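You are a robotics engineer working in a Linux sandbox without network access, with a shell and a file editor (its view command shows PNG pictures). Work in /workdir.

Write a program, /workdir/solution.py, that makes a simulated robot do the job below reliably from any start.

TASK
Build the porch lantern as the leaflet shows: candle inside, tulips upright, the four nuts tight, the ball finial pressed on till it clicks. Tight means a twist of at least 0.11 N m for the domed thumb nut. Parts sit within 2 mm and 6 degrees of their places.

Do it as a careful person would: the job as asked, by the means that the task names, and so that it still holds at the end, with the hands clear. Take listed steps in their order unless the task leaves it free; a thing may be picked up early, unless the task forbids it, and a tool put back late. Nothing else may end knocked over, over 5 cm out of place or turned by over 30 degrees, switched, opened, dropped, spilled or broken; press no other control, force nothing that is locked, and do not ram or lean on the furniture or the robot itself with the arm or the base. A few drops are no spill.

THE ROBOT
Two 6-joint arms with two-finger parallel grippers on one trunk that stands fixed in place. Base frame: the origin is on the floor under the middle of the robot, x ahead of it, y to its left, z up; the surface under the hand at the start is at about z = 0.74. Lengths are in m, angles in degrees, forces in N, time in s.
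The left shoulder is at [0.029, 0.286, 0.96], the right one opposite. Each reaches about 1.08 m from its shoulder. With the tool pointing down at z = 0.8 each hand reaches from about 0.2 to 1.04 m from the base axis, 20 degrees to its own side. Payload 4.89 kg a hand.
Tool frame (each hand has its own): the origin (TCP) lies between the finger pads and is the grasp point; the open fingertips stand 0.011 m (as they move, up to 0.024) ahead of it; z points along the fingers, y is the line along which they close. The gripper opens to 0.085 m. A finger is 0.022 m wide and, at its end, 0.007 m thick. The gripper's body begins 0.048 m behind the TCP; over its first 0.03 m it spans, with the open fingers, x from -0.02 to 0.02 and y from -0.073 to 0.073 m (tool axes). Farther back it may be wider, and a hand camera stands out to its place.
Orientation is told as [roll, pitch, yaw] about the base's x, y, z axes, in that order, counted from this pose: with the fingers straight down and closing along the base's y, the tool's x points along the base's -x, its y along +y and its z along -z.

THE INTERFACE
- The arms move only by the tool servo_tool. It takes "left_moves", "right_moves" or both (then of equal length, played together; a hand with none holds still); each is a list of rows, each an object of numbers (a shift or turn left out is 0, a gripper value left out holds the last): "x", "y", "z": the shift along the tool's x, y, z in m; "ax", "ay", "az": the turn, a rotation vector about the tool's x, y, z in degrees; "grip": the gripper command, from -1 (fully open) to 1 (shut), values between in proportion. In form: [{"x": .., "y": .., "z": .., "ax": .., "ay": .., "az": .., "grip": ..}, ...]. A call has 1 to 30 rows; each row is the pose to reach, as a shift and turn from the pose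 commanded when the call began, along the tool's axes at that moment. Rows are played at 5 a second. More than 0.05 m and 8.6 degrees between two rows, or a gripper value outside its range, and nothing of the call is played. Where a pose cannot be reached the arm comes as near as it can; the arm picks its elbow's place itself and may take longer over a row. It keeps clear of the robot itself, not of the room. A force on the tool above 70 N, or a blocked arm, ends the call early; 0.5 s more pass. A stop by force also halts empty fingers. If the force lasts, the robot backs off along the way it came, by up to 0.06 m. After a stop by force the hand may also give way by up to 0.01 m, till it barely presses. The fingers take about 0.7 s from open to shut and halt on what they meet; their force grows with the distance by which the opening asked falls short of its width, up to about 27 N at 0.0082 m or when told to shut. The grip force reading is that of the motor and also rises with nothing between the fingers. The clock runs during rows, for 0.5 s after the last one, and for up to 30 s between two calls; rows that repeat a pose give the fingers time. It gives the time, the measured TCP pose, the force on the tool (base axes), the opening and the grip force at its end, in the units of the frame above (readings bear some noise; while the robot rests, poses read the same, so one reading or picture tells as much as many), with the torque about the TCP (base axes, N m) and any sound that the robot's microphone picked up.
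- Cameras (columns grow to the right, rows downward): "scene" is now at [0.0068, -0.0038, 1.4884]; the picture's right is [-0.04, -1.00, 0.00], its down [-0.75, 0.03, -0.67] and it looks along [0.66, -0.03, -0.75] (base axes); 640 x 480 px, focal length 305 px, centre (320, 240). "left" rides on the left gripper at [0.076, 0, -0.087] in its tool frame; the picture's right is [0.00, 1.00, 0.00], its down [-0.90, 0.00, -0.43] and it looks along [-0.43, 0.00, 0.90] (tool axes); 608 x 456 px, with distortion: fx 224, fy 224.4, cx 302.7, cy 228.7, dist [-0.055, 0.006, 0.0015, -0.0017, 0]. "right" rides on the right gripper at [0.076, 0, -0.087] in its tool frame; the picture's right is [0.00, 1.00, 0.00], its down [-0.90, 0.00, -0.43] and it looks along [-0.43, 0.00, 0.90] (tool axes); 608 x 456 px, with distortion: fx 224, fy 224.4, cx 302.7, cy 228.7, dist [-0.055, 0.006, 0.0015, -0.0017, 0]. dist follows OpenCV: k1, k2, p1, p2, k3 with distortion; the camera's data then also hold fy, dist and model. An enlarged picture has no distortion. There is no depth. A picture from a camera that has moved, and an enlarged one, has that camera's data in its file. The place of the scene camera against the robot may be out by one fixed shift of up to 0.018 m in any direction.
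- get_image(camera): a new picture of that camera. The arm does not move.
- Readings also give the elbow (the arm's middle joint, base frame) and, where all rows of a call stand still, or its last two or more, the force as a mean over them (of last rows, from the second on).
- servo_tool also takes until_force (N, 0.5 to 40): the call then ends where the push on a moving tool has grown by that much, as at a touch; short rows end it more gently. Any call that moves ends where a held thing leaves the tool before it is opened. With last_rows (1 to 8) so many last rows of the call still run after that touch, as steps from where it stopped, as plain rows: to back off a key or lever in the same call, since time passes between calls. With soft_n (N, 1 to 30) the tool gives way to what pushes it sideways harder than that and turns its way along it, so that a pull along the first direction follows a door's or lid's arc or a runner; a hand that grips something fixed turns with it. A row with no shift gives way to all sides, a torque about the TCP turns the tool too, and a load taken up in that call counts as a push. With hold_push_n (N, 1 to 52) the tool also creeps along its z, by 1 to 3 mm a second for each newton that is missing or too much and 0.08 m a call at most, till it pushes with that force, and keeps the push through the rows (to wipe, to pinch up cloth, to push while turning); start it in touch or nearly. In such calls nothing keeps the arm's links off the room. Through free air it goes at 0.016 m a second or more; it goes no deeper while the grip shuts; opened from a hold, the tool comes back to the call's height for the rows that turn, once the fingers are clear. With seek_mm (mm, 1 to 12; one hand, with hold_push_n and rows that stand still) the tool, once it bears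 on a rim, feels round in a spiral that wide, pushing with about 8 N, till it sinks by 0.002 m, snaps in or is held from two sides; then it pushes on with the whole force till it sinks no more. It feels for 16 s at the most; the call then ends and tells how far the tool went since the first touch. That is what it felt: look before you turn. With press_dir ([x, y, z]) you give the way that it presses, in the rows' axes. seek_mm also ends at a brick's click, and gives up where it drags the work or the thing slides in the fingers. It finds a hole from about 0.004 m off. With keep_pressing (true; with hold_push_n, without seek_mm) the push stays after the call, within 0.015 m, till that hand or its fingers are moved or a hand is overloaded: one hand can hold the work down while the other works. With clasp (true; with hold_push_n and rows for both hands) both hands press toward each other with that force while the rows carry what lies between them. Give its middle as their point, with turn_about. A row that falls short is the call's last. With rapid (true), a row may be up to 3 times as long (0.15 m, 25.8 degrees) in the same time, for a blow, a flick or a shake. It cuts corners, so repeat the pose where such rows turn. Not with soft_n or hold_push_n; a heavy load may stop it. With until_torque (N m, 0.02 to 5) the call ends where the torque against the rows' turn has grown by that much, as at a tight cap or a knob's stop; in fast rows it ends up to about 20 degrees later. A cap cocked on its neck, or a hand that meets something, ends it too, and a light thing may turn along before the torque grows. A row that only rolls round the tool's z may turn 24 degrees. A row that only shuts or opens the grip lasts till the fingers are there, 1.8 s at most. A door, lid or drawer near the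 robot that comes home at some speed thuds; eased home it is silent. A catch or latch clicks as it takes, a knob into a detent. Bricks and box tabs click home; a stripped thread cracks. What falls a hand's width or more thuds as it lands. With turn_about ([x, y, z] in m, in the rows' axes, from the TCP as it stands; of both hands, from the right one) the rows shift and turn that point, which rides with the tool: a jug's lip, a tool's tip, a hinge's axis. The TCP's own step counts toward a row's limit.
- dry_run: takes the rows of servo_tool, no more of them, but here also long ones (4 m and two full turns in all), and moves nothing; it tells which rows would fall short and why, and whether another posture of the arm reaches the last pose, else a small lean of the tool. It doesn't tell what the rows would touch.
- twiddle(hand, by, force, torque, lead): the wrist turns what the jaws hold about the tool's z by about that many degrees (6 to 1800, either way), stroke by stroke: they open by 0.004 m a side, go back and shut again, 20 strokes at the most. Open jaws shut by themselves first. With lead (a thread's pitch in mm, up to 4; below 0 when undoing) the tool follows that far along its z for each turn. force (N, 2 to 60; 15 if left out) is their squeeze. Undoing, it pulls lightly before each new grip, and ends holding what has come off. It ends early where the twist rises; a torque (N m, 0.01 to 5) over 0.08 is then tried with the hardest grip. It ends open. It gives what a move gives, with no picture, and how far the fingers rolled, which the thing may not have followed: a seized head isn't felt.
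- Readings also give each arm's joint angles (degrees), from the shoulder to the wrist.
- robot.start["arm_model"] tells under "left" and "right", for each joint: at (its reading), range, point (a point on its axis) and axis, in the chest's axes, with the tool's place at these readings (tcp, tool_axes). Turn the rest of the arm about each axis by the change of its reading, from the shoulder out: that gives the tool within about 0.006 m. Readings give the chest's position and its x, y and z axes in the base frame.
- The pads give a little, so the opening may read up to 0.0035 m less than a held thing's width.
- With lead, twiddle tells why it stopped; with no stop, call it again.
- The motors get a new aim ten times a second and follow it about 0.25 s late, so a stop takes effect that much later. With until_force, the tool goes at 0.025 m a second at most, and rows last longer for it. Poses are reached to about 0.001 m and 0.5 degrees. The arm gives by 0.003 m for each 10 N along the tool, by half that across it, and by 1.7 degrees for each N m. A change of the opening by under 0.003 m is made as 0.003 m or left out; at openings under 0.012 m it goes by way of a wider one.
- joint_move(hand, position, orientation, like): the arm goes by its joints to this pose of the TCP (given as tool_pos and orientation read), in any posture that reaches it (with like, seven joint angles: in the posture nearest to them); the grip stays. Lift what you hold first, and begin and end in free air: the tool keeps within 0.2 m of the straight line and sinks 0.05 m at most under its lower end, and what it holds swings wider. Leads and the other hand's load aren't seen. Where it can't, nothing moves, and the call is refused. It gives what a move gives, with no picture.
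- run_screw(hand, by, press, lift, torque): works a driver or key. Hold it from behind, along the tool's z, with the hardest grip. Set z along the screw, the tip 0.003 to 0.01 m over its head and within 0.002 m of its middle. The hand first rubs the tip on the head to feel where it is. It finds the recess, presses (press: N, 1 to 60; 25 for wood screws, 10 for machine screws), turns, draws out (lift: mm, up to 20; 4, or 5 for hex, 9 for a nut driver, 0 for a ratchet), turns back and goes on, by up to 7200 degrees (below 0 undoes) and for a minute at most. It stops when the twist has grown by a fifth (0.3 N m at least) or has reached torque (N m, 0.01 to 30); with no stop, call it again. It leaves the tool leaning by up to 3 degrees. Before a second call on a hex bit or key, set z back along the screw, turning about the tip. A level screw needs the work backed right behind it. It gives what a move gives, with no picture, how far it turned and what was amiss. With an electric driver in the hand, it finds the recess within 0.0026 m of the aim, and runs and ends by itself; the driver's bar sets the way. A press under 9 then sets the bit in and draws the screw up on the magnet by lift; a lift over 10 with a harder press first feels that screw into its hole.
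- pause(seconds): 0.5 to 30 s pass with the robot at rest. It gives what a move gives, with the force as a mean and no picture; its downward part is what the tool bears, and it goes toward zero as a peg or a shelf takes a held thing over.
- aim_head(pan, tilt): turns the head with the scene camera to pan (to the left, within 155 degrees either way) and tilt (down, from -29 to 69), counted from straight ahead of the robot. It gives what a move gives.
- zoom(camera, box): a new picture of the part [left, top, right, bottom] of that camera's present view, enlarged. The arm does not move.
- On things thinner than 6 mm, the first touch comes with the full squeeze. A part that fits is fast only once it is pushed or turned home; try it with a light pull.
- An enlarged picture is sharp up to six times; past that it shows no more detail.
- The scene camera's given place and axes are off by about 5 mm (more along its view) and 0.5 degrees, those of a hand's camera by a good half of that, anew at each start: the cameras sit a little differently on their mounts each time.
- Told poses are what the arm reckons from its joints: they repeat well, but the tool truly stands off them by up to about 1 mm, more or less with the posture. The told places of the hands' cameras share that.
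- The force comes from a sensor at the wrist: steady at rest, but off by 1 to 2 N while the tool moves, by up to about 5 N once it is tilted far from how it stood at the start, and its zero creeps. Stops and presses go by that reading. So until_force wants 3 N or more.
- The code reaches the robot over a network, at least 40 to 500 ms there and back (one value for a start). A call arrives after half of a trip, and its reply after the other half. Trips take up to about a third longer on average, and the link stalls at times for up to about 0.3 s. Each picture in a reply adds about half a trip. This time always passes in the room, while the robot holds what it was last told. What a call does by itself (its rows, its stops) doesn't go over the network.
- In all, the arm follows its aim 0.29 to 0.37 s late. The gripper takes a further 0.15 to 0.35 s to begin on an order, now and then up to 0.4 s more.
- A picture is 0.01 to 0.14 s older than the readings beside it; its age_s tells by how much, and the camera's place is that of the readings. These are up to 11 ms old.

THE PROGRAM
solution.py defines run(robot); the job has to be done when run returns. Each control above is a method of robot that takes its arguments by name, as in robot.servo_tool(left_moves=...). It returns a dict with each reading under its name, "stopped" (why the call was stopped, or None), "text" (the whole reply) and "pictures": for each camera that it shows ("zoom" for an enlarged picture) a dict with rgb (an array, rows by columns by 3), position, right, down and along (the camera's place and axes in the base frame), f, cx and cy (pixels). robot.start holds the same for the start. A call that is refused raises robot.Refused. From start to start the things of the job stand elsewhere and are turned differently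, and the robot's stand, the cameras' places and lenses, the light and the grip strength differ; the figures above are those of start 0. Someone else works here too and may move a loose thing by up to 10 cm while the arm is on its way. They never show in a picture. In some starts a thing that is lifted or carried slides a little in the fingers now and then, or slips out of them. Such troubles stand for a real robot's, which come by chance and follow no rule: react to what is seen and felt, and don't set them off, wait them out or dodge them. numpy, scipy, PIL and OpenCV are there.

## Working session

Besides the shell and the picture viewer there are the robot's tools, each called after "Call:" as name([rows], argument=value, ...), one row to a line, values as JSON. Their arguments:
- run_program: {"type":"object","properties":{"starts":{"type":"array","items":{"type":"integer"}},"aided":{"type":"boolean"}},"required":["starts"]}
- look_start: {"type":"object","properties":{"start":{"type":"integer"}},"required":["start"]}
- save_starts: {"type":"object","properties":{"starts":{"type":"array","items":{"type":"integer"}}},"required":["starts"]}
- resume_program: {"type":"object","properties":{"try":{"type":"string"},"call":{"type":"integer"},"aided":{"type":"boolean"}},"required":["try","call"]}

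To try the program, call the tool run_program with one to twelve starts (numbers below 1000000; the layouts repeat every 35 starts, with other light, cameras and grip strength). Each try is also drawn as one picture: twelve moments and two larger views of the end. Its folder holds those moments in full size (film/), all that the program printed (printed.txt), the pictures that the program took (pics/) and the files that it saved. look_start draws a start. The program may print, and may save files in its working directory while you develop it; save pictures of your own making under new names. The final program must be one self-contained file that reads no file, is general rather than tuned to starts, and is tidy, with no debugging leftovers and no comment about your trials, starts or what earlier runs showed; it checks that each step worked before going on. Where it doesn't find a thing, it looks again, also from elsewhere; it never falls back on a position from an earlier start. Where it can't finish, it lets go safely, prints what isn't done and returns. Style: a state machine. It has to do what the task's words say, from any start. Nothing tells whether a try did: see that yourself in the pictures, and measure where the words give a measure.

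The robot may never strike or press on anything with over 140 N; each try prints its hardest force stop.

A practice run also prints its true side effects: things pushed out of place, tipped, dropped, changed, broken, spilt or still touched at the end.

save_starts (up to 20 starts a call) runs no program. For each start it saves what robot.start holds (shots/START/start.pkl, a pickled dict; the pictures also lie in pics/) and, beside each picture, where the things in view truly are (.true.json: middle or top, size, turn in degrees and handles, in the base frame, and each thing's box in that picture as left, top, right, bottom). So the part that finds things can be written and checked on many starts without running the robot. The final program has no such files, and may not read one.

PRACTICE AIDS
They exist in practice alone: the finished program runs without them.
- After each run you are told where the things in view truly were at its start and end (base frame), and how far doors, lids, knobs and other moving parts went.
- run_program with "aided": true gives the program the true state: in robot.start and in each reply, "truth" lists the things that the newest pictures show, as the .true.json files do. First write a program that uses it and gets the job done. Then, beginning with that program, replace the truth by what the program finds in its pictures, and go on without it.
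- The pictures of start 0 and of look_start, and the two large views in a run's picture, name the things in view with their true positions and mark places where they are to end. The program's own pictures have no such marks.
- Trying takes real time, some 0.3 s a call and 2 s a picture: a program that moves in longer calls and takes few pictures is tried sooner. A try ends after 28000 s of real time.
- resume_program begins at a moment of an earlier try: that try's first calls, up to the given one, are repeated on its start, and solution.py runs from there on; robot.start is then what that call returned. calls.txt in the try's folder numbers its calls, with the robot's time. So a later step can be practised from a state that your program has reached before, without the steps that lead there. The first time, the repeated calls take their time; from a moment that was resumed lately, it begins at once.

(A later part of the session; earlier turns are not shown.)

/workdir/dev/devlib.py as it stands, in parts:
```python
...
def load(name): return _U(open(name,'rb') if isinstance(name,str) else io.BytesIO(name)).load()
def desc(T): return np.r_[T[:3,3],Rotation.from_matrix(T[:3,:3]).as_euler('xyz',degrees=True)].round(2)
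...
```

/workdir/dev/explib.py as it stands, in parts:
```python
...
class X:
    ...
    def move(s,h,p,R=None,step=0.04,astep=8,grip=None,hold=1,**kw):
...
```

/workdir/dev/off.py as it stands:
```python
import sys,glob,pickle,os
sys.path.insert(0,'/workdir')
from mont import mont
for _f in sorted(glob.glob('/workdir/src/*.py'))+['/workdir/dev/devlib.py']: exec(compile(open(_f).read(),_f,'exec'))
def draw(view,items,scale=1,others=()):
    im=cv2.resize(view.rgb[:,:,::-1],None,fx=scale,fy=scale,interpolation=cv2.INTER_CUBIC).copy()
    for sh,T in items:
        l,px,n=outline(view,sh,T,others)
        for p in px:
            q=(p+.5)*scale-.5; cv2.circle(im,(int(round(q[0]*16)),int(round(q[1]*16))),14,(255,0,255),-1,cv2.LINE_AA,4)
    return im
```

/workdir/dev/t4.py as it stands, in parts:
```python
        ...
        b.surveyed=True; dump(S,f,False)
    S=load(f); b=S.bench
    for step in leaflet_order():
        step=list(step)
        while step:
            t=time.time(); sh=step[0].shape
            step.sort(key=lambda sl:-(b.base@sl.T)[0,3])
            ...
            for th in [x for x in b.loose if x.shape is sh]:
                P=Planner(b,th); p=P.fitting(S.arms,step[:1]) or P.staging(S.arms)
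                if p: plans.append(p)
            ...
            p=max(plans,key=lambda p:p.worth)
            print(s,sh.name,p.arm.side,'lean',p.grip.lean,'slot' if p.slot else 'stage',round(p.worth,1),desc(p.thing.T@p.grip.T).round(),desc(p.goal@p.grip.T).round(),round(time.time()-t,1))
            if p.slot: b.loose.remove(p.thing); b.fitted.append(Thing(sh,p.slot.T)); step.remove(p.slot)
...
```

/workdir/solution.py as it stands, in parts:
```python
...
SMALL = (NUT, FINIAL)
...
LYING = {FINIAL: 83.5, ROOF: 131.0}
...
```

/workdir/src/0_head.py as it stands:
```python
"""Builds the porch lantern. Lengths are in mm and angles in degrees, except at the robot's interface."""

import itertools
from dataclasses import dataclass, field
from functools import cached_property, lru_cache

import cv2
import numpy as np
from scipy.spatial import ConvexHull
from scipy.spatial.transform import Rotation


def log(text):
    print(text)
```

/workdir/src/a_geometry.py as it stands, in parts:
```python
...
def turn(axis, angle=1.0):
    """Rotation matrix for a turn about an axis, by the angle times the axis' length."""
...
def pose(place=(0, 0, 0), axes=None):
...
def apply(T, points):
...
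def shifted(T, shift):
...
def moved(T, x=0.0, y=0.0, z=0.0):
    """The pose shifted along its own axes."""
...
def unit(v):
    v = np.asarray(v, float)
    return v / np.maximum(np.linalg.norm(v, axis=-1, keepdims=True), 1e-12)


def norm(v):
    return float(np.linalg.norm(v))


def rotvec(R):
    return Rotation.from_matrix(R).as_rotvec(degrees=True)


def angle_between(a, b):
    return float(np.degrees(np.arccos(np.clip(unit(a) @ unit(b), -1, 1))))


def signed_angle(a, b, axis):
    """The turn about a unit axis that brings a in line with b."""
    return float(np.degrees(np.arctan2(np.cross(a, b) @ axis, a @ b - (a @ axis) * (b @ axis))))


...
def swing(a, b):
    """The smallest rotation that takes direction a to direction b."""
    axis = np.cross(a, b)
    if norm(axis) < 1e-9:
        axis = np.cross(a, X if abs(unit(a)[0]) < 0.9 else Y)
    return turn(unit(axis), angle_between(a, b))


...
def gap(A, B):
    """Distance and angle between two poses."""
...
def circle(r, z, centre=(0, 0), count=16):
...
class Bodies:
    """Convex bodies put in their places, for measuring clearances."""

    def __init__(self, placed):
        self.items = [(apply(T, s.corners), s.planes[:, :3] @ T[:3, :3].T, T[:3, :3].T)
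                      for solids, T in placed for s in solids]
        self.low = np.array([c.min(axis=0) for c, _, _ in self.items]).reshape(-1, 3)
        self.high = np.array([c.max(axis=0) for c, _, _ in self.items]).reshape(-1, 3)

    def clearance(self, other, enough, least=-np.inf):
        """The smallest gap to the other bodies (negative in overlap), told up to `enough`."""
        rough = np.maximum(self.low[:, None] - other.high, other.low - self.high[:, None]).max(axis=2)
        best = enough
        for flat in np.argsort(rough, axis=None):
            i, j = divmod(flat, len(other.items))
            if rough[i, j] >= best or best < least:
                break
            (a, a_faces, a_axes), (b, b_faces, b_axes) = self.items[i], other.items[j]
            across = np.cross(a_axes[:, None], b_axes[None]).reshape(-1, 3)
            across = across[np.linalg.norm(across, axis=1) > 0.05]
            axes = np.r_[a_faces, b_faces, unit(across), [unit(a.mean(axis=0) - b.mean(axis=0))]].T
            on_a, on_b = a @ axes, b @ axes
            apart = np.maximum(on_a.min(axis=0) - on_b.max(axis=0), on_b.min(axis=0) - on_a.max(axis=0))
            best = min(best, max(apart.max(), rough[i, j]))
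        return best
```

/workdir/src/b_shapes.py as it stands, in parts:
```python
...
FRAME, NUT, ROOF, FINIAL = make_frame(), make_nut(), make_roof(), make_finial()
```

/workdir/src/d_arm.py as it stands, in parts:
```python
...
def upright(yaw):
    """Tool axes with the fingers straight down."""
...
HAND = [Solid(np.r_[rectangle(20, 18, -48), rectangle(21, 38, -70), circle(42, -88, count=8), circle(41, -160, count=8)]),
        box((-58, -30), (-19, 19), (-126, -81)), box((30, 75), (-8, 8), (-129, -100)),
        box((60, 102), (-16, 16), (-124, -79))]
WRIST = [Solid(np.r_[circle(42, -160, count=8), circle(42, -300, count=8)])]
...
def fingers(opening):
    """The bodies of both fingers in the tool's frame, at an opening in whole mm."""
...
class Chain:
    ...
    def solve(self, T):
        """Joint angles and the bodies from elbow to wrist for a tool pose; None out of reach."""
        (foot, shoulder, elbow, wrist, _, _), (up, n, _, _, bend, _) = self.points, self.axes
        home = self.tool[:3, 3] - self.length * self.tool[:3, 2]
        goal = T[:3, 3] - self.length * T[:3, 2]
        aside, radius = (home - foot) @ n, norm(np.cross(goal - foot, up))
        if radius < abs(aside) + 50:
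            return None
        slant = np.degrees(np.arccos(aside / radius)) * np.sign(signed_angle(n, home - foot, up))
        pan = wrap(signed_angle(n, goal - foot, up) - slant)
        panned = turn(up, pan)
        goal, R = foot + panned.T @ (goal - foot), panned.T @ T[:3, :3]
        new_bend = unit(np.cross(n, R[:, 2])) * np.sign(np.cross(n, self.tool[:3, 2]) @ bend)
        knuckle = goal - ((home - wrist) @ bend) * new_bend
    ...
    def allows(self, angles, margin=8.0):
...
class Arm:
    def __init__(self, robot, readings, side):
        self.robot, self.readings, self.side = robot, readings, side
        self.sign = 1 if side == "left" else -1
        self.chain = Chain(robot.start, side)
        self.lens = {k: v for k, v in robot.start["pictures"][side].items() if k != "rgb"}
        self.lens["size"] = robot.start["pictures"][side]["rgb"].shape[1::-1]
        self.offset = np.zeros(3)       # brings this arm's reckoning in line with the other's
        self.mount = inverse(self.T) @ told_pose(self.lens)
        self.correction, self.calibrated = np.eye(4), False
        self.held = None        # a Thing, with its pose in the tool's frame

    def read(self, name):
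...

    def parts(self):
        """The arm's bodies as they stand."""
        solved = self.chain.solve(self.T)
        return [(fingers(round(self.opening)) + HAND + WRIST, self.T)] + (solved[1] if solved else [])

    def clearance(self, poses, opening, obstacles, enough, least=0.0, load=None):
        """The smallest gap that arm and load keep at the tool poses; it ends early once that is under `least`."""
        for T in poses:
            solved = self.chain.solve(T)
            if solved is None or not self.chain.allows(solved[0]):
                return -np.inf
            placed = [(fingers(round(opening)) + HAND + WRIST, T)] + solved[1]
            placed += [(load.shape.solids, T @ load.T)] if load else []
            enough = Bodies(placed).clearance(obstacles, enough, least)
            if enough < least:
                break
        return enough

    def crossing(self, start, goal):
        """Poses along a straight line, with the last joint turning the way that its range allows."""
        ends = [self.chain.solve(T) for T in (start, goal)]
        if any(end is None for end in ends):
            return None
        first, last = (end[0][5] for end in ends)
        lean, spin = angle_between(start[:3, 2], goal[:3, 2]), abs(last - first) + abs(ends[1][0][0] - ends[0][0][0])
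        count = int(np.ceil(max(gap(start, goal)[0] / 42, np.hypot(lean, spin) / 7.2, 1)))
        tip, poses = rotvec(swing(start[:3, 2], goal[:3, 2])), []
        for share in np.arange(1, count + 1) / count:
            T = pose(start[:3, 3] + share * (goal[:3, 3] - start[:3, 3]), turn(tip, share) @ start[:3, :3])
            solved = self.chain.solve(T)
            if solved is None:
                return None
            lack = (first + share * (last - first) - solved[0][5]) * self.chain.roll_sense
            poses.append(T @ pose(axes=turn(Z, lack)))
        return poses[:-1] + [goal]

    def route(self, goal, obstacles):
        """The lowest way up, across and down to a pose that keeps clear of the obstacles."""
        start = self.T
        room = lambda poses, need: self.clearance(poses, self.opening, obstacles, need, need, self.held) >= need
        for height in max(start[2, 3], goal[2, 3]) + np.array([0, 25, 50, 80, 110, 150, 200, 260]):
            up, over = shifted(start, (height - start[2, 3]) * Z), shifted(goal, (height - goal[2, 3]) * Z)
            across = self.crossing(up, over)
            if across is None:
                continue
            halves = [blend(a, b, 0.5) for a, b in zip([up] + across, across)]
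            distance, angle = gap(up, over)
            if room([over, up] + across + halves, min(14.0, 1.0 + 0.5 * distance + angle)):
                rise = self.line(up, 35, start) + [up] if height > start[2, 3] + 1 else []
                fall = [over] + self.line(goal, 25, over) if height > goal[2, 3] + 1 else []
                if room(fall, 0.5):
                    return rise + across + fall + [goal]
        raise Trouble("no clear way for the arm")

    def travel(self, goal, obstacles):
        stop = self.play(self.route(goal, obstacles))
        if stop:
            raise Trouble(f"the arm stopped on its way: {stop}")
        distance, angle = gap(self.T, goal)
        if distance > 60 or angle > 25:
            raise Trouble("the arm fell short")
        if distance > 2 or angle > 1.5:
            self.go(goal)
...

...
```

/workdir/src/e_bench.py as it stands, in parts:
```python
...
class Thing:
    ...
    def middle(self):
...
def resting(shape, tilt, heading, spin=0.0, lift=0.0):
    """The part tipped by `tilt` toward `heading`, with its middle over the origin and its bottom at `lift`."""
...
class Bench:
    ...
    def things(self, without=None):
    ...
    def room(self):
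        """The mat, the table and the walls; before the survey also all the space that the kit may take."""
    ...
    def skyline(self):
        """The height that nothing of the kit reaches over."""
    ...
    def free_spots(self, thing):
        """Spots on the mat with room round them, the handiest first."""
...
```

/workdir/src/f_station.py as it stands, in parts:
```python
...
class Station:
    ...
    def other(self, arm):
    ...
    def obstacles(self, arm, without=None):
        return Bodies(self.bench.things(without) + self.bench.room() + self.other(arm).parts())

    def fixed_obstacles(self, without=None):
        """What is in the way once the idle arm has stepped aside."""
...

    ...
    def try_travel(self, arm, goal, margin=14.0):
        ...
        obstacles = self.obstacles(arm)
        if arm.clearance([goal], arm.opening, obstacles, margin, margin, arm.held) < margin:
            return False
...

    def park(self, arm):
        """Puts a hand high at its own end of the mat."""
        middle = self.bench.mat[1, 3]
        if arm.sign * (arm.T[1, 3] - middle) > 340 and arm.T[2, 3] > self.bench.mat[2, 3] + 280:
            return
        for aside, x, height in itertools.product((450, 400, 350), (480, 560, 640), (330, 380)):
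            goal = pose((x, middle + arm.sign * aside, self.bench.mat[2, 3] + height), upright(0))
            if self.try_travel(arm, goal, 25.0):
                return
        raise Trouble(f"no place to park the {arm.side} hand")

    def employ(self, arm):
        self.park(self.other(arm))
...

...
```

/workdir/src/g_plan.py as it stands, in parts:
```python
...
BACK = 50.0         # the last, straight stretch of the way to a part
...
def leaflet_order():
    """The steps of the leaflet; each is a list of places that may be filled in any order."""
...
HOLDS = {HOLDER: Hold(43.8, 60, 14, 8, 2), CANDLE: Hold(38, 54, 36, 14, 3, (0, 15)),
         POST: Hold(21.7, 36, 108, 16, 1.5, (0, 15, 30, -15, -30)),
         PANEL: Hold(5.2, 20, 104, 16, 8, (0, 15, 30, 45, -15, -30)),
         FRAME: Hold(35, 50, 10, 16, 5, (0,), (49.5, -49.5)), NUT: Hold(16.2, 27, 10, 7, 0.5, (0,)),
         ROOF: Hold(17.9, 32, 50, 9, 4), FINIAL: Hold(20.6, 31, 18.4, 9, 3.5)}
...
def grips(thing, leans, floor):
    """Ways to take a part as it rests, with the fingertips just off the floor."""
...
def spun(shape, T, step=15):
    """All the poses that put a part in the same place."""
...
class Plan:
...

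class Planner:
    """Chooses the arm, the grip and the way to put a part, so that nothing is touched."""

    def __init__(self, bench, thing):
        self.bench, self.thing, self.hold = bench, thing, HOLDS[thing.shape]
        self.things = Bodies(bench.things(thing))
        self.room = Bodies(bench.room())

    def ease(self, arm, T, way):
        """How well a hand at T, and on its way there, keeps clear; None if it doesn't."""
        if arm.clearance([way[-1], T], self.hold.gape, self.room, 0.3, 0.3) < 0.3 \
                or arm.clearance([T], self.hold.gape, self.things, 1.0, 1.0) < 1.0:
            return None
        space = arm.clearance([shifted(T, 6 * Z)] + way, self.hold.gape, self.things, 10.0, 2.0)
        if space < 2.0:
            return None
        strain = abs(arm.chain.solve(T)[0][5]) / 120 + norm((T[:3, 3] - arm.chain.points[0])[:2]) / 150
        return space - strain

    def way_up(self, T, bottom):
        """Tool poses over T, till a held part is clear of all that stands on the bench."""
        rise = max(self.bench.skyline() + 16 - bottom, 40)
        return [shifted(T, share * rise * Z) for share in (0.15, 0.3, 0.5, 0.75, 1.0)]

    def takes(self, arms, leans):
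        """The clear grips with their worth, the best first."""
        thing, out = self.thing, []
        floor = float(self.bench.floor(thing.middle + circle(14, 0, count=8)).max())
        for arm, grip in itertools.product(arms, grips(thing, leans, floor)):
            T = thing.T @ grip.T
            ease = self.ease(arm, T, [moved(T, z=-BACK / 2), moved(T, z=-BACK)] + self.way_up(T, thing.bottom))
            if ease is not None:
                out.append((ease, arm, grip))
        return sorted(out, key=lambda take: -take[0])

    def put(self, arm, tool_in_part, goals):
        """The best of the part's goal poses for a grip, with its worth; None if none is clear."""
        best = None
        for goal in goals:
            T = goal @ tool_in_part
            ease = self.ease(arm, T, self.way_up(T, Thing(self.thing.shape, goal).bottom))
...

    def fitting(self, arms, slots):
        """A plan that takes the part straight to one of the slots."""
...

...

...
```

```bash
cd /workdir && python3 - <<'P'
s=open('src/a_geometry.py').read()
s=s.replace('''def norm(v):
    return float(np.linalg.norm(v))
''','''def norm(v):
    return math.hypot(*v)


def cross(a, b):
    return np.array([a[1] * b[2] - a[2] * b[1], a[2] * b[0] - a[0] * b[2], a[0] * b[1] - a[1] * b[0]], float)
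''')
s=s.replace('''    v = np.asarray(v, float)
    return v / np.maximum(np.linalg.norm(v, axis=-1, keepdims=True), 1e-12)''','''    v = np.asarray(v, float)
    return v / np.sqrt((v * v).sum(axis=-1, keepdims=True) + 1e-24)''')
s=s.replace('''    return float(np.degrees(np.arccos(np.clip(unit(a) @ unit(b), -1, 1))))''','''    return math.degrees(math.atan2(norm(cross(a, b)), np.dot(a, b)))''')
s=s.replace('''    return float(np.degrees(np.arctan2(np.cross(a, b) @ axis, a @ b - (a @ axis) * (b @ axis))))''','''    return math.degrees(math.atan2(cross(a, b) @ axis, a @ b - (a @ axis) * (b @ axis)))''')
s=s.replace('''    axis = np.cross(a, b)
    if norm(axis) < 1e-9:
        axis = np.cross(a, X if abs(unit(a)[0]) < 0.9 else Y)
    return turn(unit(axis), angle_between(a, b))''','''    axis = cross(a, b)
    if norm(axis) < 1e-9:
        axis = cross(a, X if abs(unit(a)[0]) < 0.9 else Y)
    return turn(axis, angle_between(a, b) / norm(axis))''')
s=s.replace('''    """Convex bodies put in their places, for measuring clearances."""

    def __init__(self, placed):
        self.items = [(apply(T, s.corners), s.planes[:, :3] @ T[:3, :3].T, T[:3, :3].T)
                      for solids, T in placed for s in solids]
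''','''    """Convex bodies put in their places, for measuring clearances; with a sweep, all the space that they pass through."""

    def __init__(self, placed, sweep=None):
        self.items = [(apply(T, s.corners), s.planes[:, :3] @ T[:3, :3].T, T[:3, :3].T)
                      for solids, T in placed for s in solids]
        if sweep is not None:
            self.items = [(np.concatenate([corners, corners + sweep]), faces, np.concatenate([axes, [unit(sweep)]]))
                          for corners, faces, axes in self.items]
''')
s=s.replace('''            across = np.cross(a_axes[:, None], b_axes[None]).reshape(-1, 3)
            across = across[np.linalg.norm(across, axis=1) > 0.05]
            axes = np.r_[a_faces, b_faces, unit(across), [unit(a.mean(axis=0) - b.mean(axis=0))]].T
''','''            p, q = a_axes[:, None], np.concatenate([b_axes, a_axes[3:]])
            across = (p[..., (1, 2, 0)] * q[:, (2, 0, 1)] - p[..., (2, 0, 1)] * q[:, (1, 2, 0)]).reshape(-1, 3)
            across = across[(across * across).sum(axis=1) > 0.002]
            axes = np.concatenate([a_faces, b_faces, unit(across), [unit(a.mean(axis=0) - b.mean(axis=0))]]).T
''')
open('src/a_geometry.py','w').write(s)
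s=open('src/0_head.py').read()
s=s.replace("import itertools\n","import itertools\nimport math\n")
open('src/0_head.py','w').write(s)

s=open('src/d_arm.py').read()
s=s.replace("np.cross(","cross(")
a=s.index('    def clearance(self'); b=s.index('    def crossing(')
s=s[:a]+'''    def links(self, T):
        """The bodies from elbow to wrist at a tool pose; None if the joints can't take it."""
        solved = self.chain.solve(T)
        return solved[1] if solved and self.chain.allows(solved[0]) else None

    def hand(self, T, opening, load=None):
        return [(fingers(round(opening)) + HAND + WRIST, T)] + ([(load.shape.solids, T @ load.T)] if load else [])

    def fits(self, poses, obstacles, margin):
        """Whether the arm, with what it holds, keeps a margin to the obstacles at all the tool poses."""
        for T in poses:
            links = self.links(T)
            if links is None or Bodies(self.hand(T, self.opening, self.held) + links).clearance(obstacles, margin, margin) < margin:
                return False
        return True

'''+s[b:]
s=s.replace('''        return [(fingers(round(self.opening)) + HAND + WRIST, self.T)] + (solved[1] if solved else [])''','''        return self.hand(self.T, self.opening) + (solved[1] if solved else [])''')
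s=s.replace('''        room = lambda poses, need: self.clearance(poses, self.opening, obstacles, need, need, self.held) >= need
''','')
s=s.replace("if room([over, up] + across + halves, min(14.0, 1.0 + 0.5 * distance + angle)):","if self.fits([over, up] + across + halves, obstacles, min(14.0, 1.0 + 0.5 * distance + angle)):")
s=s.replace("if room(fall, 0.5):","if self.fits(fall, obstacles, 0.5):")
open('src/d_arm.py','w').write(s)
s=open('src/f_station.py').read()
s=s.replace("if arm.clearance([goal], arm.opening, obstacles, margin, margin, arm.held) < margin:","if not arm.fits([goal], obstacles, margin):")
open('src/f_station.py','w').write(s)

s=open('src/g_plan.py').read()
a=s.index('    def ease(self'); b=s.index('    def fitting(')
s=s[:a]+'''    def ease(self, arm, T, bottom, back=0.0):
        """How well a hand keeps clear at T, on its way there and while it lifts the part; None if it doesn't."""
        hand = lambda P, sweep=None: Bodies(arm.hand(P, self.hold.gape), sweep)
        if hand(T).clearance(self.room, 0.3, 0.3) < 0.3 or hand(T).clearance(self.things, 1.0, 1.0) < 1.0:
            return None
        rise, raised = max(self.bench.skyline() + 16 - bottom, 60) * Z, shifted(T, 6 * Z)
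        space = hand(raised, rise).clearance(self.things, 10.0, 2.0)
        if back and T[2, 2] > -0.999:
            space = hand(raised, -back * T[:3, 2]).clearance(self.things, space, 2.0)
            space = hand(moved(T, z=-back), rise).clearance(self.things, space, 2.0)
        if space < 2.0:
            return None
        for P in (T, moved(T, z=-back), shifted(T, rise)):
            links = arm.links(P)
            if links is None or Bodies(links).clearance(self.all, 10.0, 10.0) < 10.0:
                return None
        strain = abs(arm.chain.solve(T)[0][5]) / 120 + norm((T[:3, 3] - arm.chain.points[0])[:2]) / 150
        return space - strain

    def takes(self, arms, leans):
        """The clear grips with their worth, the best first."""
        thing, out = self.thing, []
        floor = float(self.bench.floor(thing.middle + circle(14, 0, count=8)).max())
        for arm, grip in itertools.product(arms, grips(thing, leans, floor)):
            ease = self.ease(arm, thing.T @ grip.T, thing.bottom, BACK)
            if ease is not None:
                out.append((ease, arm, grip))
        return sorted(out, key=lambda take: -take[0])

    def put(self, arm, tool_in_part, goals):
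        """The best of the part's goal poses for a grip, with its worth; None if none is clear."""
        eases = [(self.ease(arm, goal @ tool_in_part, Thing(self.thing.shape, goal).bottom), goal) for goal in goals]
        return max((put for put in eases if put[0] is not None), key=lambda put: put[0], default=None)

'''+s[b:]
s=s.replace('''        self.room = Bodies(bench.room())
''','''        self.room = Bodies(bench.room())
        self.all = Bodies(bench.things(thing) + bench.room())
''')
open('src/g_plan.py','w').write(s)
s=open('dev/t4.py').read()
s=s.replace("        while step:\n","        n=0\n        while step and n<14:\n            n+=1\n").replace("round(time.time()-t,1))","round(time.time()-t,1),flush=True)")
open('dev/t4.py','w').write(s)
P
cd dev; (timeout 250 python3 t4.py 0 22 > ../tmp/o1.txt &  timeout 250 python3 t4.py 13 2 > ../tmp/o2.txt; wait); cat ../tmp/o1.txt ../tmp/o2.txt | grep -v found | sed 's/\.//g; s/  */ /g' | head -70
```

```text
0 holder right lean 0 slot 120 [ 537 -293 777 -180 -0 -178] [ 614 -6 796 180 0 -168] 04
0 candle left lean 0 slot 112 [ 508 48 793 -180 0 135] [614 -6 814 180 0 162] 03
0 post left lean 0 slot 102 [646 130 865 180 -0 180] [666 41 884 180 -0 87] 03
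0 post left lean 0 slot 98 [ 646 190 865 -180 -0 90] [661 -59 884 180 0 177] 02
0 post left lean 0 slot 107 [726 130 865 180 -0 179] [566 46 884 180 0 177] 01
0 post left lean 0 slot 104 [726 190 865 180 -0 179] [561 -54 884 180 0 177] 00
0 panel right lean 0 slot 98 [ 619 -150 862 -180 0 -90] [ 664 -9 883 -180 0 -93] 02
0 panel right lean 0 slot 98 [ 664 -150 862 -180 0 -90] [616 44 883 180 0 177] 01
0 panel right lean 0 slot 101 [ 709 -150 862 -180 -0 -90] [611 -56 883 180 0 177] 01
0 panel right lean 0 slot 95 [ 754 -150 862 -180 -0 -90] [ 564 -4 883 -180 0 -93] 00
0 frame left lean 0 slot 109 [721 355 779 180 0 180] [616 43 905 180 0 177] 02
0 nut left lean -55 stage -877 [596 356 777 180 35 135] [546 222 773 180 -55 180] 01
0 nut left lean 0 slot 113 [ 527 222 777 -180 0 165] [666 41 925 180 0 162] 04
0 nut left lean -55 stage -875 [567 295 777 180 35 152] [607 282 773 180 -55 180] 01
0 nut left lean 0 slot 107 [587 282 777 180 0 180] [661 -59 925 180 0 147] 05
0 nut right lean 75 stage -869 [ 498 -210 777 -180 -15 -129] [ 532 -258 777 180 -15 180] 02
0 nut right lean 105 stage -866 [ 521 -258 777 180 15 180] [ 521 -258 777 180 15 180] 02
0 nut right lean 105 stage -866 [ 521 -258 777 180 15 180] [ 521 -258 777 180 15 180] 02
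0 nut right lean 105 stage -866 [ 521 -258 777 180 15 180] [ 521 -258 777 180 15 180] 02
0 nut right lean 105 stage -866 [ 521 -258 777 180 15 180] [ 521 -258 777 180 15 180] 02
0 nut right lean 105 stage -866 [ 521 -258 777 180 15 180] [ 521 -258 777 180 15 180] 02
0 nut right lean 105 stage -866 [ 521 -258 777 180 15 180] [ 521 -258 777 180 15 180] 02
0 nut right lean 105 stage -866 [ 521 -258 777 180 15 180] [ 521 -258 777 180 15 180] 02
0 nut right lean 105 stage -866 [ 521 -258 777 180 15 180] [ 521 -258 777 180 15 180] 01
0 nut right lean 105 stage -866 [ 521 -258 777 180 15 180] [ 521 -258 777 180 15 180] 01
0 roof right lean 0 slot 112 [ 633 -362 814 180 -0 162] [ 614 -6 955 -180 0 -123] 03
0 finial left lean -55 stage -951 [ 567 -165 777 180 28 16] [ 520 -180 779 180 -55 60] 01
0 finial right lean 0 slot 118 [ 528 -166 783 -180 0 -165] [ 614 -6 976 180 0 -153] 04
22 holder right lean 0 slot 128 [ 496 -328 777 -180 -0 -180] [ 554 -49 795 180 -0 -165] 04
22 candle right lean 0 slot 119 [ 419 25 792 -173 12 -146] [ 554 -49 814 180 -0 -165] 04
22 post left lean 0 slot 105 [595 79 865 180 -0 179] [ 604 1 884 -180 0 90] 03
22 post left lean 0 slot 101 [ 595 139 865 -180 -0 90] [ 603 -99 884 -180 -0 180] 02
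22 post left lean 0 slot 108 [675 79 865 180 -0 179] [ 504 1 884 -180 -0 180] 02
22 post left lean 0 slot 105 [675 139 865 180 -0 179] [ 503 -99 884 -180 -0 180] 01
22 panel right lean 0 slot 107 [ 570 -199 861 -180 -0 -90] [604 -49 883 180 -0 -90] 02
22 panel right lean 0 slot 108 [ 615 -199 861 180 0 -90] [ 554 1 883 -180 -0 180] 01
22 panel right lean 0 slot 110 [ 660 -199 861 -180 -0 -90] [ 553 -99 883 -180 -0 180] 01
22 panel right lean 0 slot 104 [ 704 -199 861 180 -0 -90] [504 -49 883 180 -0 -90] 00
22 frame left lean 0 slot 113 [ 670 303 778 -180 0 180] [ 554 1 905 -180 -0 180] 02
22 nut left lean -55 stage -877 [534 137 776 180 35 172] [570 127 773 180 -55 180] 01
22 nut left lean 0 slot 111 [ 551 127 776 -180 0 165] [ 604 1 925 -180 -0 150] 05
22 nut left lean -55 stage -873 [468 260 776 180 35 -41] [495 262 773 180 -55 180] 01
22 nut left lean 0 slot 115 [476 262 776 180 0 180] [ 603 -99 925 -180 -0 150] 05
22 nut left lean -105 stage -935 [672 13 776 180 -15 135] [705 35 776 180 -15 150] 01
22 nut left lean -90 stage -901 [700 38 775 180 0 150] [700 38 775 180 0 150] 02
22 nut left lean -90 stage -901 [700 38 775 180 0 150] [700 38 775 180 0 150] 02
22 nut left lean -90 stage -901 [700 38 775 180 0 150] [700 38 775 180 0 150] 02
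22 nut left lean -90 stage -901 [700 38 775 180 0 150] [700 38 775 180 0 150] 02
22 nut left lean -90 stage -901 [700 38 775 180 0 150] [700 38 775 180 0 150] 02
22 nut left lean -90 stage -901 [700 38 775 180 0 150] [700 38 775 180 0 150] 02
22 nut left lean -90 stage -901 [700 38 775 180 0 150] [700 38 775 180 0 150] 02
22 nut left lean -90 stage -901 [700 38 775 180 0 150] [700 38 775 180 0 150] 02
22 nut left lean -90 stage -901 [700 38 775 180 0 150] [700 38 775 180 0 150] 02
22 roof right lean 0 slot 111 [ 765 -361 812 -178 -12 170] [ 554 -49 955 180 -0 -150] 04
22 finial right lean -55 stage -862 [ 485 -228 777 -180 28 -180] [ 494 -306 779 180 -55 180] 01
22 finial right lean 0 slot 129 [ 478 -306 783 180 0 180] [ 554 -49 976 180 -0 -150] 05
13 holder right lean 0 slot 137 [ 399 -427 777 -175 19 121] [ 421 -52 800 180 0 -129] 02
13 candle left lean 0 slot 112 [ 278 -268 793 180 0 120] [421 -52 814 180 -0 141] 02
13 post left lean 0 slot 116 [ 396 71 865 -180 -0 -91] [487 -27 884 180 -0 156] 03
13 post left lean 0 slot 119 [ 397 131 865 -180 -0 89] [ 446 -118 884 180 -0 156] 02
13 post left lean 0 slot 126 [476 69 865 180 0 179] [396 14 884 180 -0 156] 01
13 post left lean 0 slot 124 [477 130 865 180 0 179] [355 -77 884 180 -0 156] 01
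13 panel right lean 0 slot 130 [ 367 -210 862 -180 0 -91] [ 467 -73 883 180 0 -114] 02
13 panel right lean 0 slot 124 [ 412 -211 862 -180 -0 -91] [442 -7 883 180 -0 156] 01
13 panel right lean 0 slot 128 [ 457 -211 862 -180 -0 -91] [401 -98 883 180 -0 156] 01
13 panel right lean 0 slot 125 [ 502 -212 862 -180 -0 -91] [ 376 -32 883 180 0 -114] 00
13 frame left lean 0 slot 132 [474 294 778 180 -0 179] [441 -7 905 180 -0 156] 02
13 nut right lean -55 stage -905 [241 216 777 180 35 114] [298 238 773 180 -55 180] 01
13 nut right lean 0 slot 109 [ 279 238 777 180 0 -120] [ 487 -27 925 180 0 -144] 02
13 nut right lean -55 stage -902 [356 179 777 180 35 -30] [358 192 773 180 -55 180] 01
```

```bash
cd /workdir && python3 - <<'P'
s=open('src/g_plan.py').read()
a=s.index('class Planner:')
s=s[:a]+'''class Planner:
    """Chooses the arm, the grip and the way to put a part, so that nothing is touched."""

    def __init__(self, station, thing):
        self.station, self.bench, self.thing, self.hold = station, station.bench, thing, HOLDS[thing.shape]
        things, room = self.bench.things(thing), self.bench.room()
        self.things, self.room = Bodies(things), Bodies(room)
        self.all = {arm: Bodies(things + room + station.other(arm).parts(station.other(arm).home)) for arm in station.arms}

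    def ease(self, arm, T, bottom, back=0.0):
        """How well a hand keeps clear at T, on its way there and while it lifts the part; None if it doesn't."""
        hand = lambda P, sweep=None: Bodies(arm.hand(P, self.hold.gape), sweep)
        if hand(T).clearance(self.room, 0.3, 0.3) < 0.3 or hand(T).clearance(self.things, 1.0, 1.0) < 1.0:
            return None
        rise, raised = max(self.bench.skyline() + 16 - bottom, 60) * Z, shifted(T, 6 * Z)
        space = hand(raised, rise).clearance(self.things, 10.0, 2.0)
        if back and T[2, 2] > -0.999:
            space = hand(raised, -back * T[:3, 2]).clearance(self.things, space, 2.0)
            space = hand(moved(T, z=-back), rise).clearance(self.things, space, 2.0)
        if space < 2.0:
            return None
        for P in (T, moved(T, z=-back), shifted(T, rise)):
            links = arm.links(P)
            if links is None or Bodies(links + [(WRIST, P)]).clearance(self.all[arm], 16.0, 16.0) < 16.0:
                return None
        across = max(0.0, arm.sign * (self.bench.mat[1, 3] - T[1, 3]))
        return space - abs(arm.chain.solve(T)[0][5]) / 120 - norm((T[:3, 3] - arm.chain.points[0])[:2]) / 200 - across / 50

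    def takes(self, arms, leans, T=None):
        """The clear grips with their worth, the best first."""
        thing, out = self.thing if T is None else Thing(self.thing.shape, T), []
        floor = float(self.bench.floor(thing.middle + circle(14, 0, count=8)).max())
        for arm, grip in itertools.product(arms, grips(thing, leans, floor)):
            ease = self.ease(arm, thing.T @ grip.T, thing.bottom, BACK)
            if ease is not None:
                out.append((ease, arm, grip))
        return sorted(out, key=lambda take: -take[0])

    def puts(self, arm, tool_in_part, goals):
        """The part's goal poses that are clear for a grip, with their worth, the best first."""
        eases = [(self.ease(arm, goal @ tool_in_part, Thing(self.thing.shape, goal).bottom), goal) for goal in goals]
        return sorted((put for put in eases if put[0] is not None), key=lambda put: -put[0])

    def fitting(self, arms, slot):
        """A plan that takes the part straight to its slot."""
        if self.thing.tilt > 40:
            return None
        for lean in self.hold.leans:
            plans = []
            for ease, arm, grip in self.takes(arms, [lean]):
                if len(plans) < 8 and (slot.shape.spin or all(plan.arm is not arm for plan in plans)):
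                    for more, goal in self.puts(arm, grip.T, spun(slot.shape, self.bench.base @ slot.T))[:1]:
                        plans.append(Plan(arm, self.thing, grip, goal, slot, ease + more - abs(lean) / 3))
            if plans:
                return max(plans, key=lambda plan: plan.worth)
        return None

    def raising_leans(self):
        """The leans with which a lying part can be stood up, the best first."""
        return (-65, -72) if self.thing.shape is ROOF else (-55, -62, 40, -48, -68, 33)

    def setting_down(self, arm, tool_in_part, tilt):
        """A pose on a free spot of the mat in which a held part can be left, and taken again for its next move."""
        shape, arms = self.thing.shape, self.station.arms
        for spot in self.bench.free_spots(self.thing):
            rests = [shifted(resting(shape, tilt, heading), spot) for heading in range(0, 360, 30)]
            for ease, goal in self.puts(arm, tool_in_part, rests):
                again = self.takes(arms, self.raising_leans()[:1] if tilt else [0], goal)
                if again and again[0][0] > 0:
                    return ease, goal
        return None

    def staging(self, arms):
        """A plan that stands the part up on a free spot or, where it is too cramped for that, moves it there."""
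        lying = LYING.get(self.thing.shape, 90.0)
        if self.thing.tilt < 40:
            rounds = [((0, 15, -15, 30, -30), 0.0)]
        elif self.thing.tilt > 150:
            rounds = [((135, -135, 125, -125, 145, -145), lying)]
        else:
            rounds = [((lean,), 0.0) for lean in self.raising_leans()]
            rounds += [((lean, -lean), lying) for lean in (90, 75, 105, 120)]
        for rank, (leans, tilt) in enumerate(rounds):
            for ease, arm, grip in self.takes(arms, leans)[:4]:
                put = self.setting_down(arm, grip.T, tilt)
                if put:
                    return Plan(arm, self.thing, grip, put[1], None, ease + put[0] - 100 - 3 * rank)
        return None

    def plan(self, arms, slot):
        return self.fitting(arms, slot) or self.staging(arms)
'''
open('src/g_plan.py','w').write(s)

s=open('src/d_arm.py').read()
a=s.index('    def parts(self):'); b=s.index('    def links(self')
s=s[:a]+'''    def parts(self, T):
        """All of the arm's bodies at a tool pose."""
        solved = self.chain.solve(T)
        return self.hand(T, self.opening) + (solved[1] if solved else [])

'''+s[b:]
s=s.replace('''        self.held = None ''','''        self.home = None        # where it waits while the other arm works
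        self.held = None ''')
open('src/d_arm.py','w').write(s)

s=open('src/f_station.py').read()
s=s.replace("self.other(arm).parts())","self.other(arm).parts(self.other(arm).T))")
a=s.index('    def fixed_obstacles'); b=s.index('    def travel(')
s=s[:a]+s[b:]
a=s.index('    def park(self'); b=s.index('    def employ(')
s=s[:a]+'''    def park(self, arm):
        """Puts a hand high at its own end of the mat."""
        if arm.home is None:
            room, (_, middle, top) = Bodies(self.bench.room()), self.bench.mat[:3, 3]
            places = itertools.product((450, 400, 350, 300), (480, 560, 640), (330, 380))
            poses = (pose((x, middle + arm.sign * aside, top + height), upright(0)) for aside, x, height in places)
            arm.home = next((T for T in poses if arm.fits([T], room, 40.0)), arm.T)
        if gap(arm.T, arm.home)[0] > 10:
            self.travel(arm, arm.home)

'''+s[b:]
open('src/f_station.py','w').write(s)
s=open('dev/t4.py').read()
s=s.replace("P=Planner(b,th); p=P.fitting(S.arms,step[:1]) or P.staging(S.arms)","p=Planner(S,th).plan(S.arms,step[0])").replace("S=load(f); b=S.bench","S=load(f); b=S.bench\n    for a in S.arms: a.home=pose((480,b.mat[1,3]+a.sign*400,1080),upright(0))")
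s=s.replace("print(s,sh.name,p.arm","sh in SMALL and print(s,sh.name,p.arm")
open('dev/t4.py','w').write(s)
P
cd dev; (timeout 250 python3 t4.py 0 22 > ../tmp/o1.txt &  timeout 250 python3 t4.py 13 2 > ../tmp/o2.txt; wait); cat ../tmp/o1.txt ../tmp/o2.txt | grep -v found | grep -v slot| sed 's/\.//g; s/  */ /g' | head -70
```

```text
0 nut left lean -55 stage -859 [596 356 777 180 35 135] [546 222 773 180 -55 180] 03
0 nut left lean -55 stage -857 [567 295 777 180 35 152] [607 282 773 180 -55 180] 03
0 nut right lean 90 stage -1034 [ 495 -214 775 180 -0 -129] [ 526 -258 775 180 0 -150] 01
0 nut right lean -55 stage -865 [ 538 -251 777 180 35 30] [ 545 -258 773 180 -55 180] 03
0 nut NO PLAN
0 finial left lean -55 stage -1001 [ 567 -165 777 180 28 16] [ 514 -174 779 180 -55 30] 03
22 nut left lean -55 stage -858 [534 137 776 180 35 172] [570 127 773 180 -55 180] 03
22 nut left lean -55 stage -858 [468 260 776 180 35 -41] [495 262 773 180 -55 180] 02
22 nut left lean -105 stage -1152 [672 13 776 180 -15 135] [703 33 776 180 -15 120] 01
22 nut left lean -55 stage -885 [694 50 776 180 35 120] [ 701 56 773 -180 -55 -90] 02
22 nut right lean -90 stage -1105 [ 538 -244 775 -180 -0 -146] [ 535 -308 775 180 0 180] 01
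22 nut right lean -55 stage -849 [ 521 -308 776 180 35 180] [ 555 -308 773 180 -55 180] 03
22 finial right lean -55 stage -848 [ 485 -228 777 -180 28 -180] [ 494 -231 779 180 -55 180] 03
13 nut right lean -55 stage -997 [241 216 777 180 35 114] [270 255 773 180 -55 -60] 02
13 nut right lean -55 stage -973 [356 179 777 180 35 -30] [358 192 773 180 -55 180] 03
13 nut left lean 90 stage -1029 [ 282 38 775 -180 -0 162] [277 58 775 180 0 90] 01
13 nut left lean -55 stage -868 [277 44 777 180 35 -90] [277 39 773 180 -55 90] 03
13 nut NO PLAN
13 finial left lean -55 stage -907 [ 260 -136 777 180 28 -169] [ 290 -158 779 180 -55 150] 03
2 nut left lean -55 stage -844 [305 262 777 180 35 -50] [346 275 773 180 -55 180] 03
2 nut right lean -55 stage -977 [327 195 777 180 35 -2] [345 200 773 180 -55 180] 03
2 nut left lean -120 stage -1131 [622 207 769 180 -30 150] [560 118 777 180 -30 150] 01
2 nut left lean -55 stage -860 [538 130 777 180 35 150] [ 567 133 773 -180 -55 -150] 03
2 nut left lean 105 stage -1094 [390 76 777 180 15 77] [411 111 777 180 15 150] 01
2 nut right lean -55 stage -935 [428 102 777 180 35 -30] [432 100 773 180 -55 150] 03
2 finial right lean -68 stage -1068 [582 -81 777 180 15 -15] [543 4 775 180 -68 -60] 03
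```

```bash
cd /workdir/dev; cat > t5.py <<'P'
from off import *
S=load('/workdir/tmp/S0.pkl'); b=S.bench
for a in S.arms: a.home=pose((480,b.mat[1,3]+a.sign*400,1080),upright(0))
for step in leaflet_order()[:5]:
    for sl in step: b.loose.remove([x for x in b.loose if x.shape is sl.shape][0]); b.fitted.append(Thing(sl.shape,sl.T))
th=[x for x in b.loose if x.shape is NUT and abs(x.middle[1]-90)<5][0]; P=Planner(S,th); print(th.T)
for lean in(90,105,120,130,135,-105,-120,-130,-135):
    for g in grips(th,[lean],749.2):
        T=th.T@g.T; a=S.arms[0]; h=Bodies(a.hand(T,27))
        print(lean,desc(T),h.clearance(P.room,10),h.clearance(P.things,10),P.ease(a,T,th.bottom,BACK),[round(Bodies([([s],T)]).clearance(P.things,30)) for s in fingers(27)[::2]+fingers(27)[1::2]+HAND+WRIST])
P
python3 t5.py
```

```text
[[  0.    -0.01  -1.   667.23]
 [ -0.    -1.     0.01  89.14]
 [ -1.     0.    -0.   757.25]
 [  0.     0.     0.     1.  ]]
90 [657.23  89.28 774.69 180.    -0.    -0.81] 1.5621962879502007 -17.370234399389346 None [30, 30, 30, 30, 30, 9, 2, -10, 9, -17, -11, 10, 24, 30, 28]
105 [662.42  89.21 776.66 180.    15.    -0.81] 1.49308516089377 -22.50705264228941 None [30, 30, 30, 30, 30, 9, 2, -10, 9, -23, -8, 11, 30, 30, 30]
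120 [668.55  89.12 776.87 180.    30.    -0.81] 1.4430939278435062 -9.050087901797426 None [30, 30, 30, 30, 30, 9, 3, -9, 9, -9, -3, 12, 30, 30, 30]
-105 [662.42  89.21 776.66 180.   -15.   179.19] 1.49308516089377 -22.50705264228941 None [9, 2, -10, 9, -23, 30, 30, 30, 30, 30, -8, 30, 21, 12, 30]
-120 [668.55  89.12 776.87 180.   -30.   179.19] 1.4430939278435062 -9.050087901797426 None [9, 3, -9, 9, -9, 30, 30, 30, 30, 30, -3, 30, 23, 13, 30]
```

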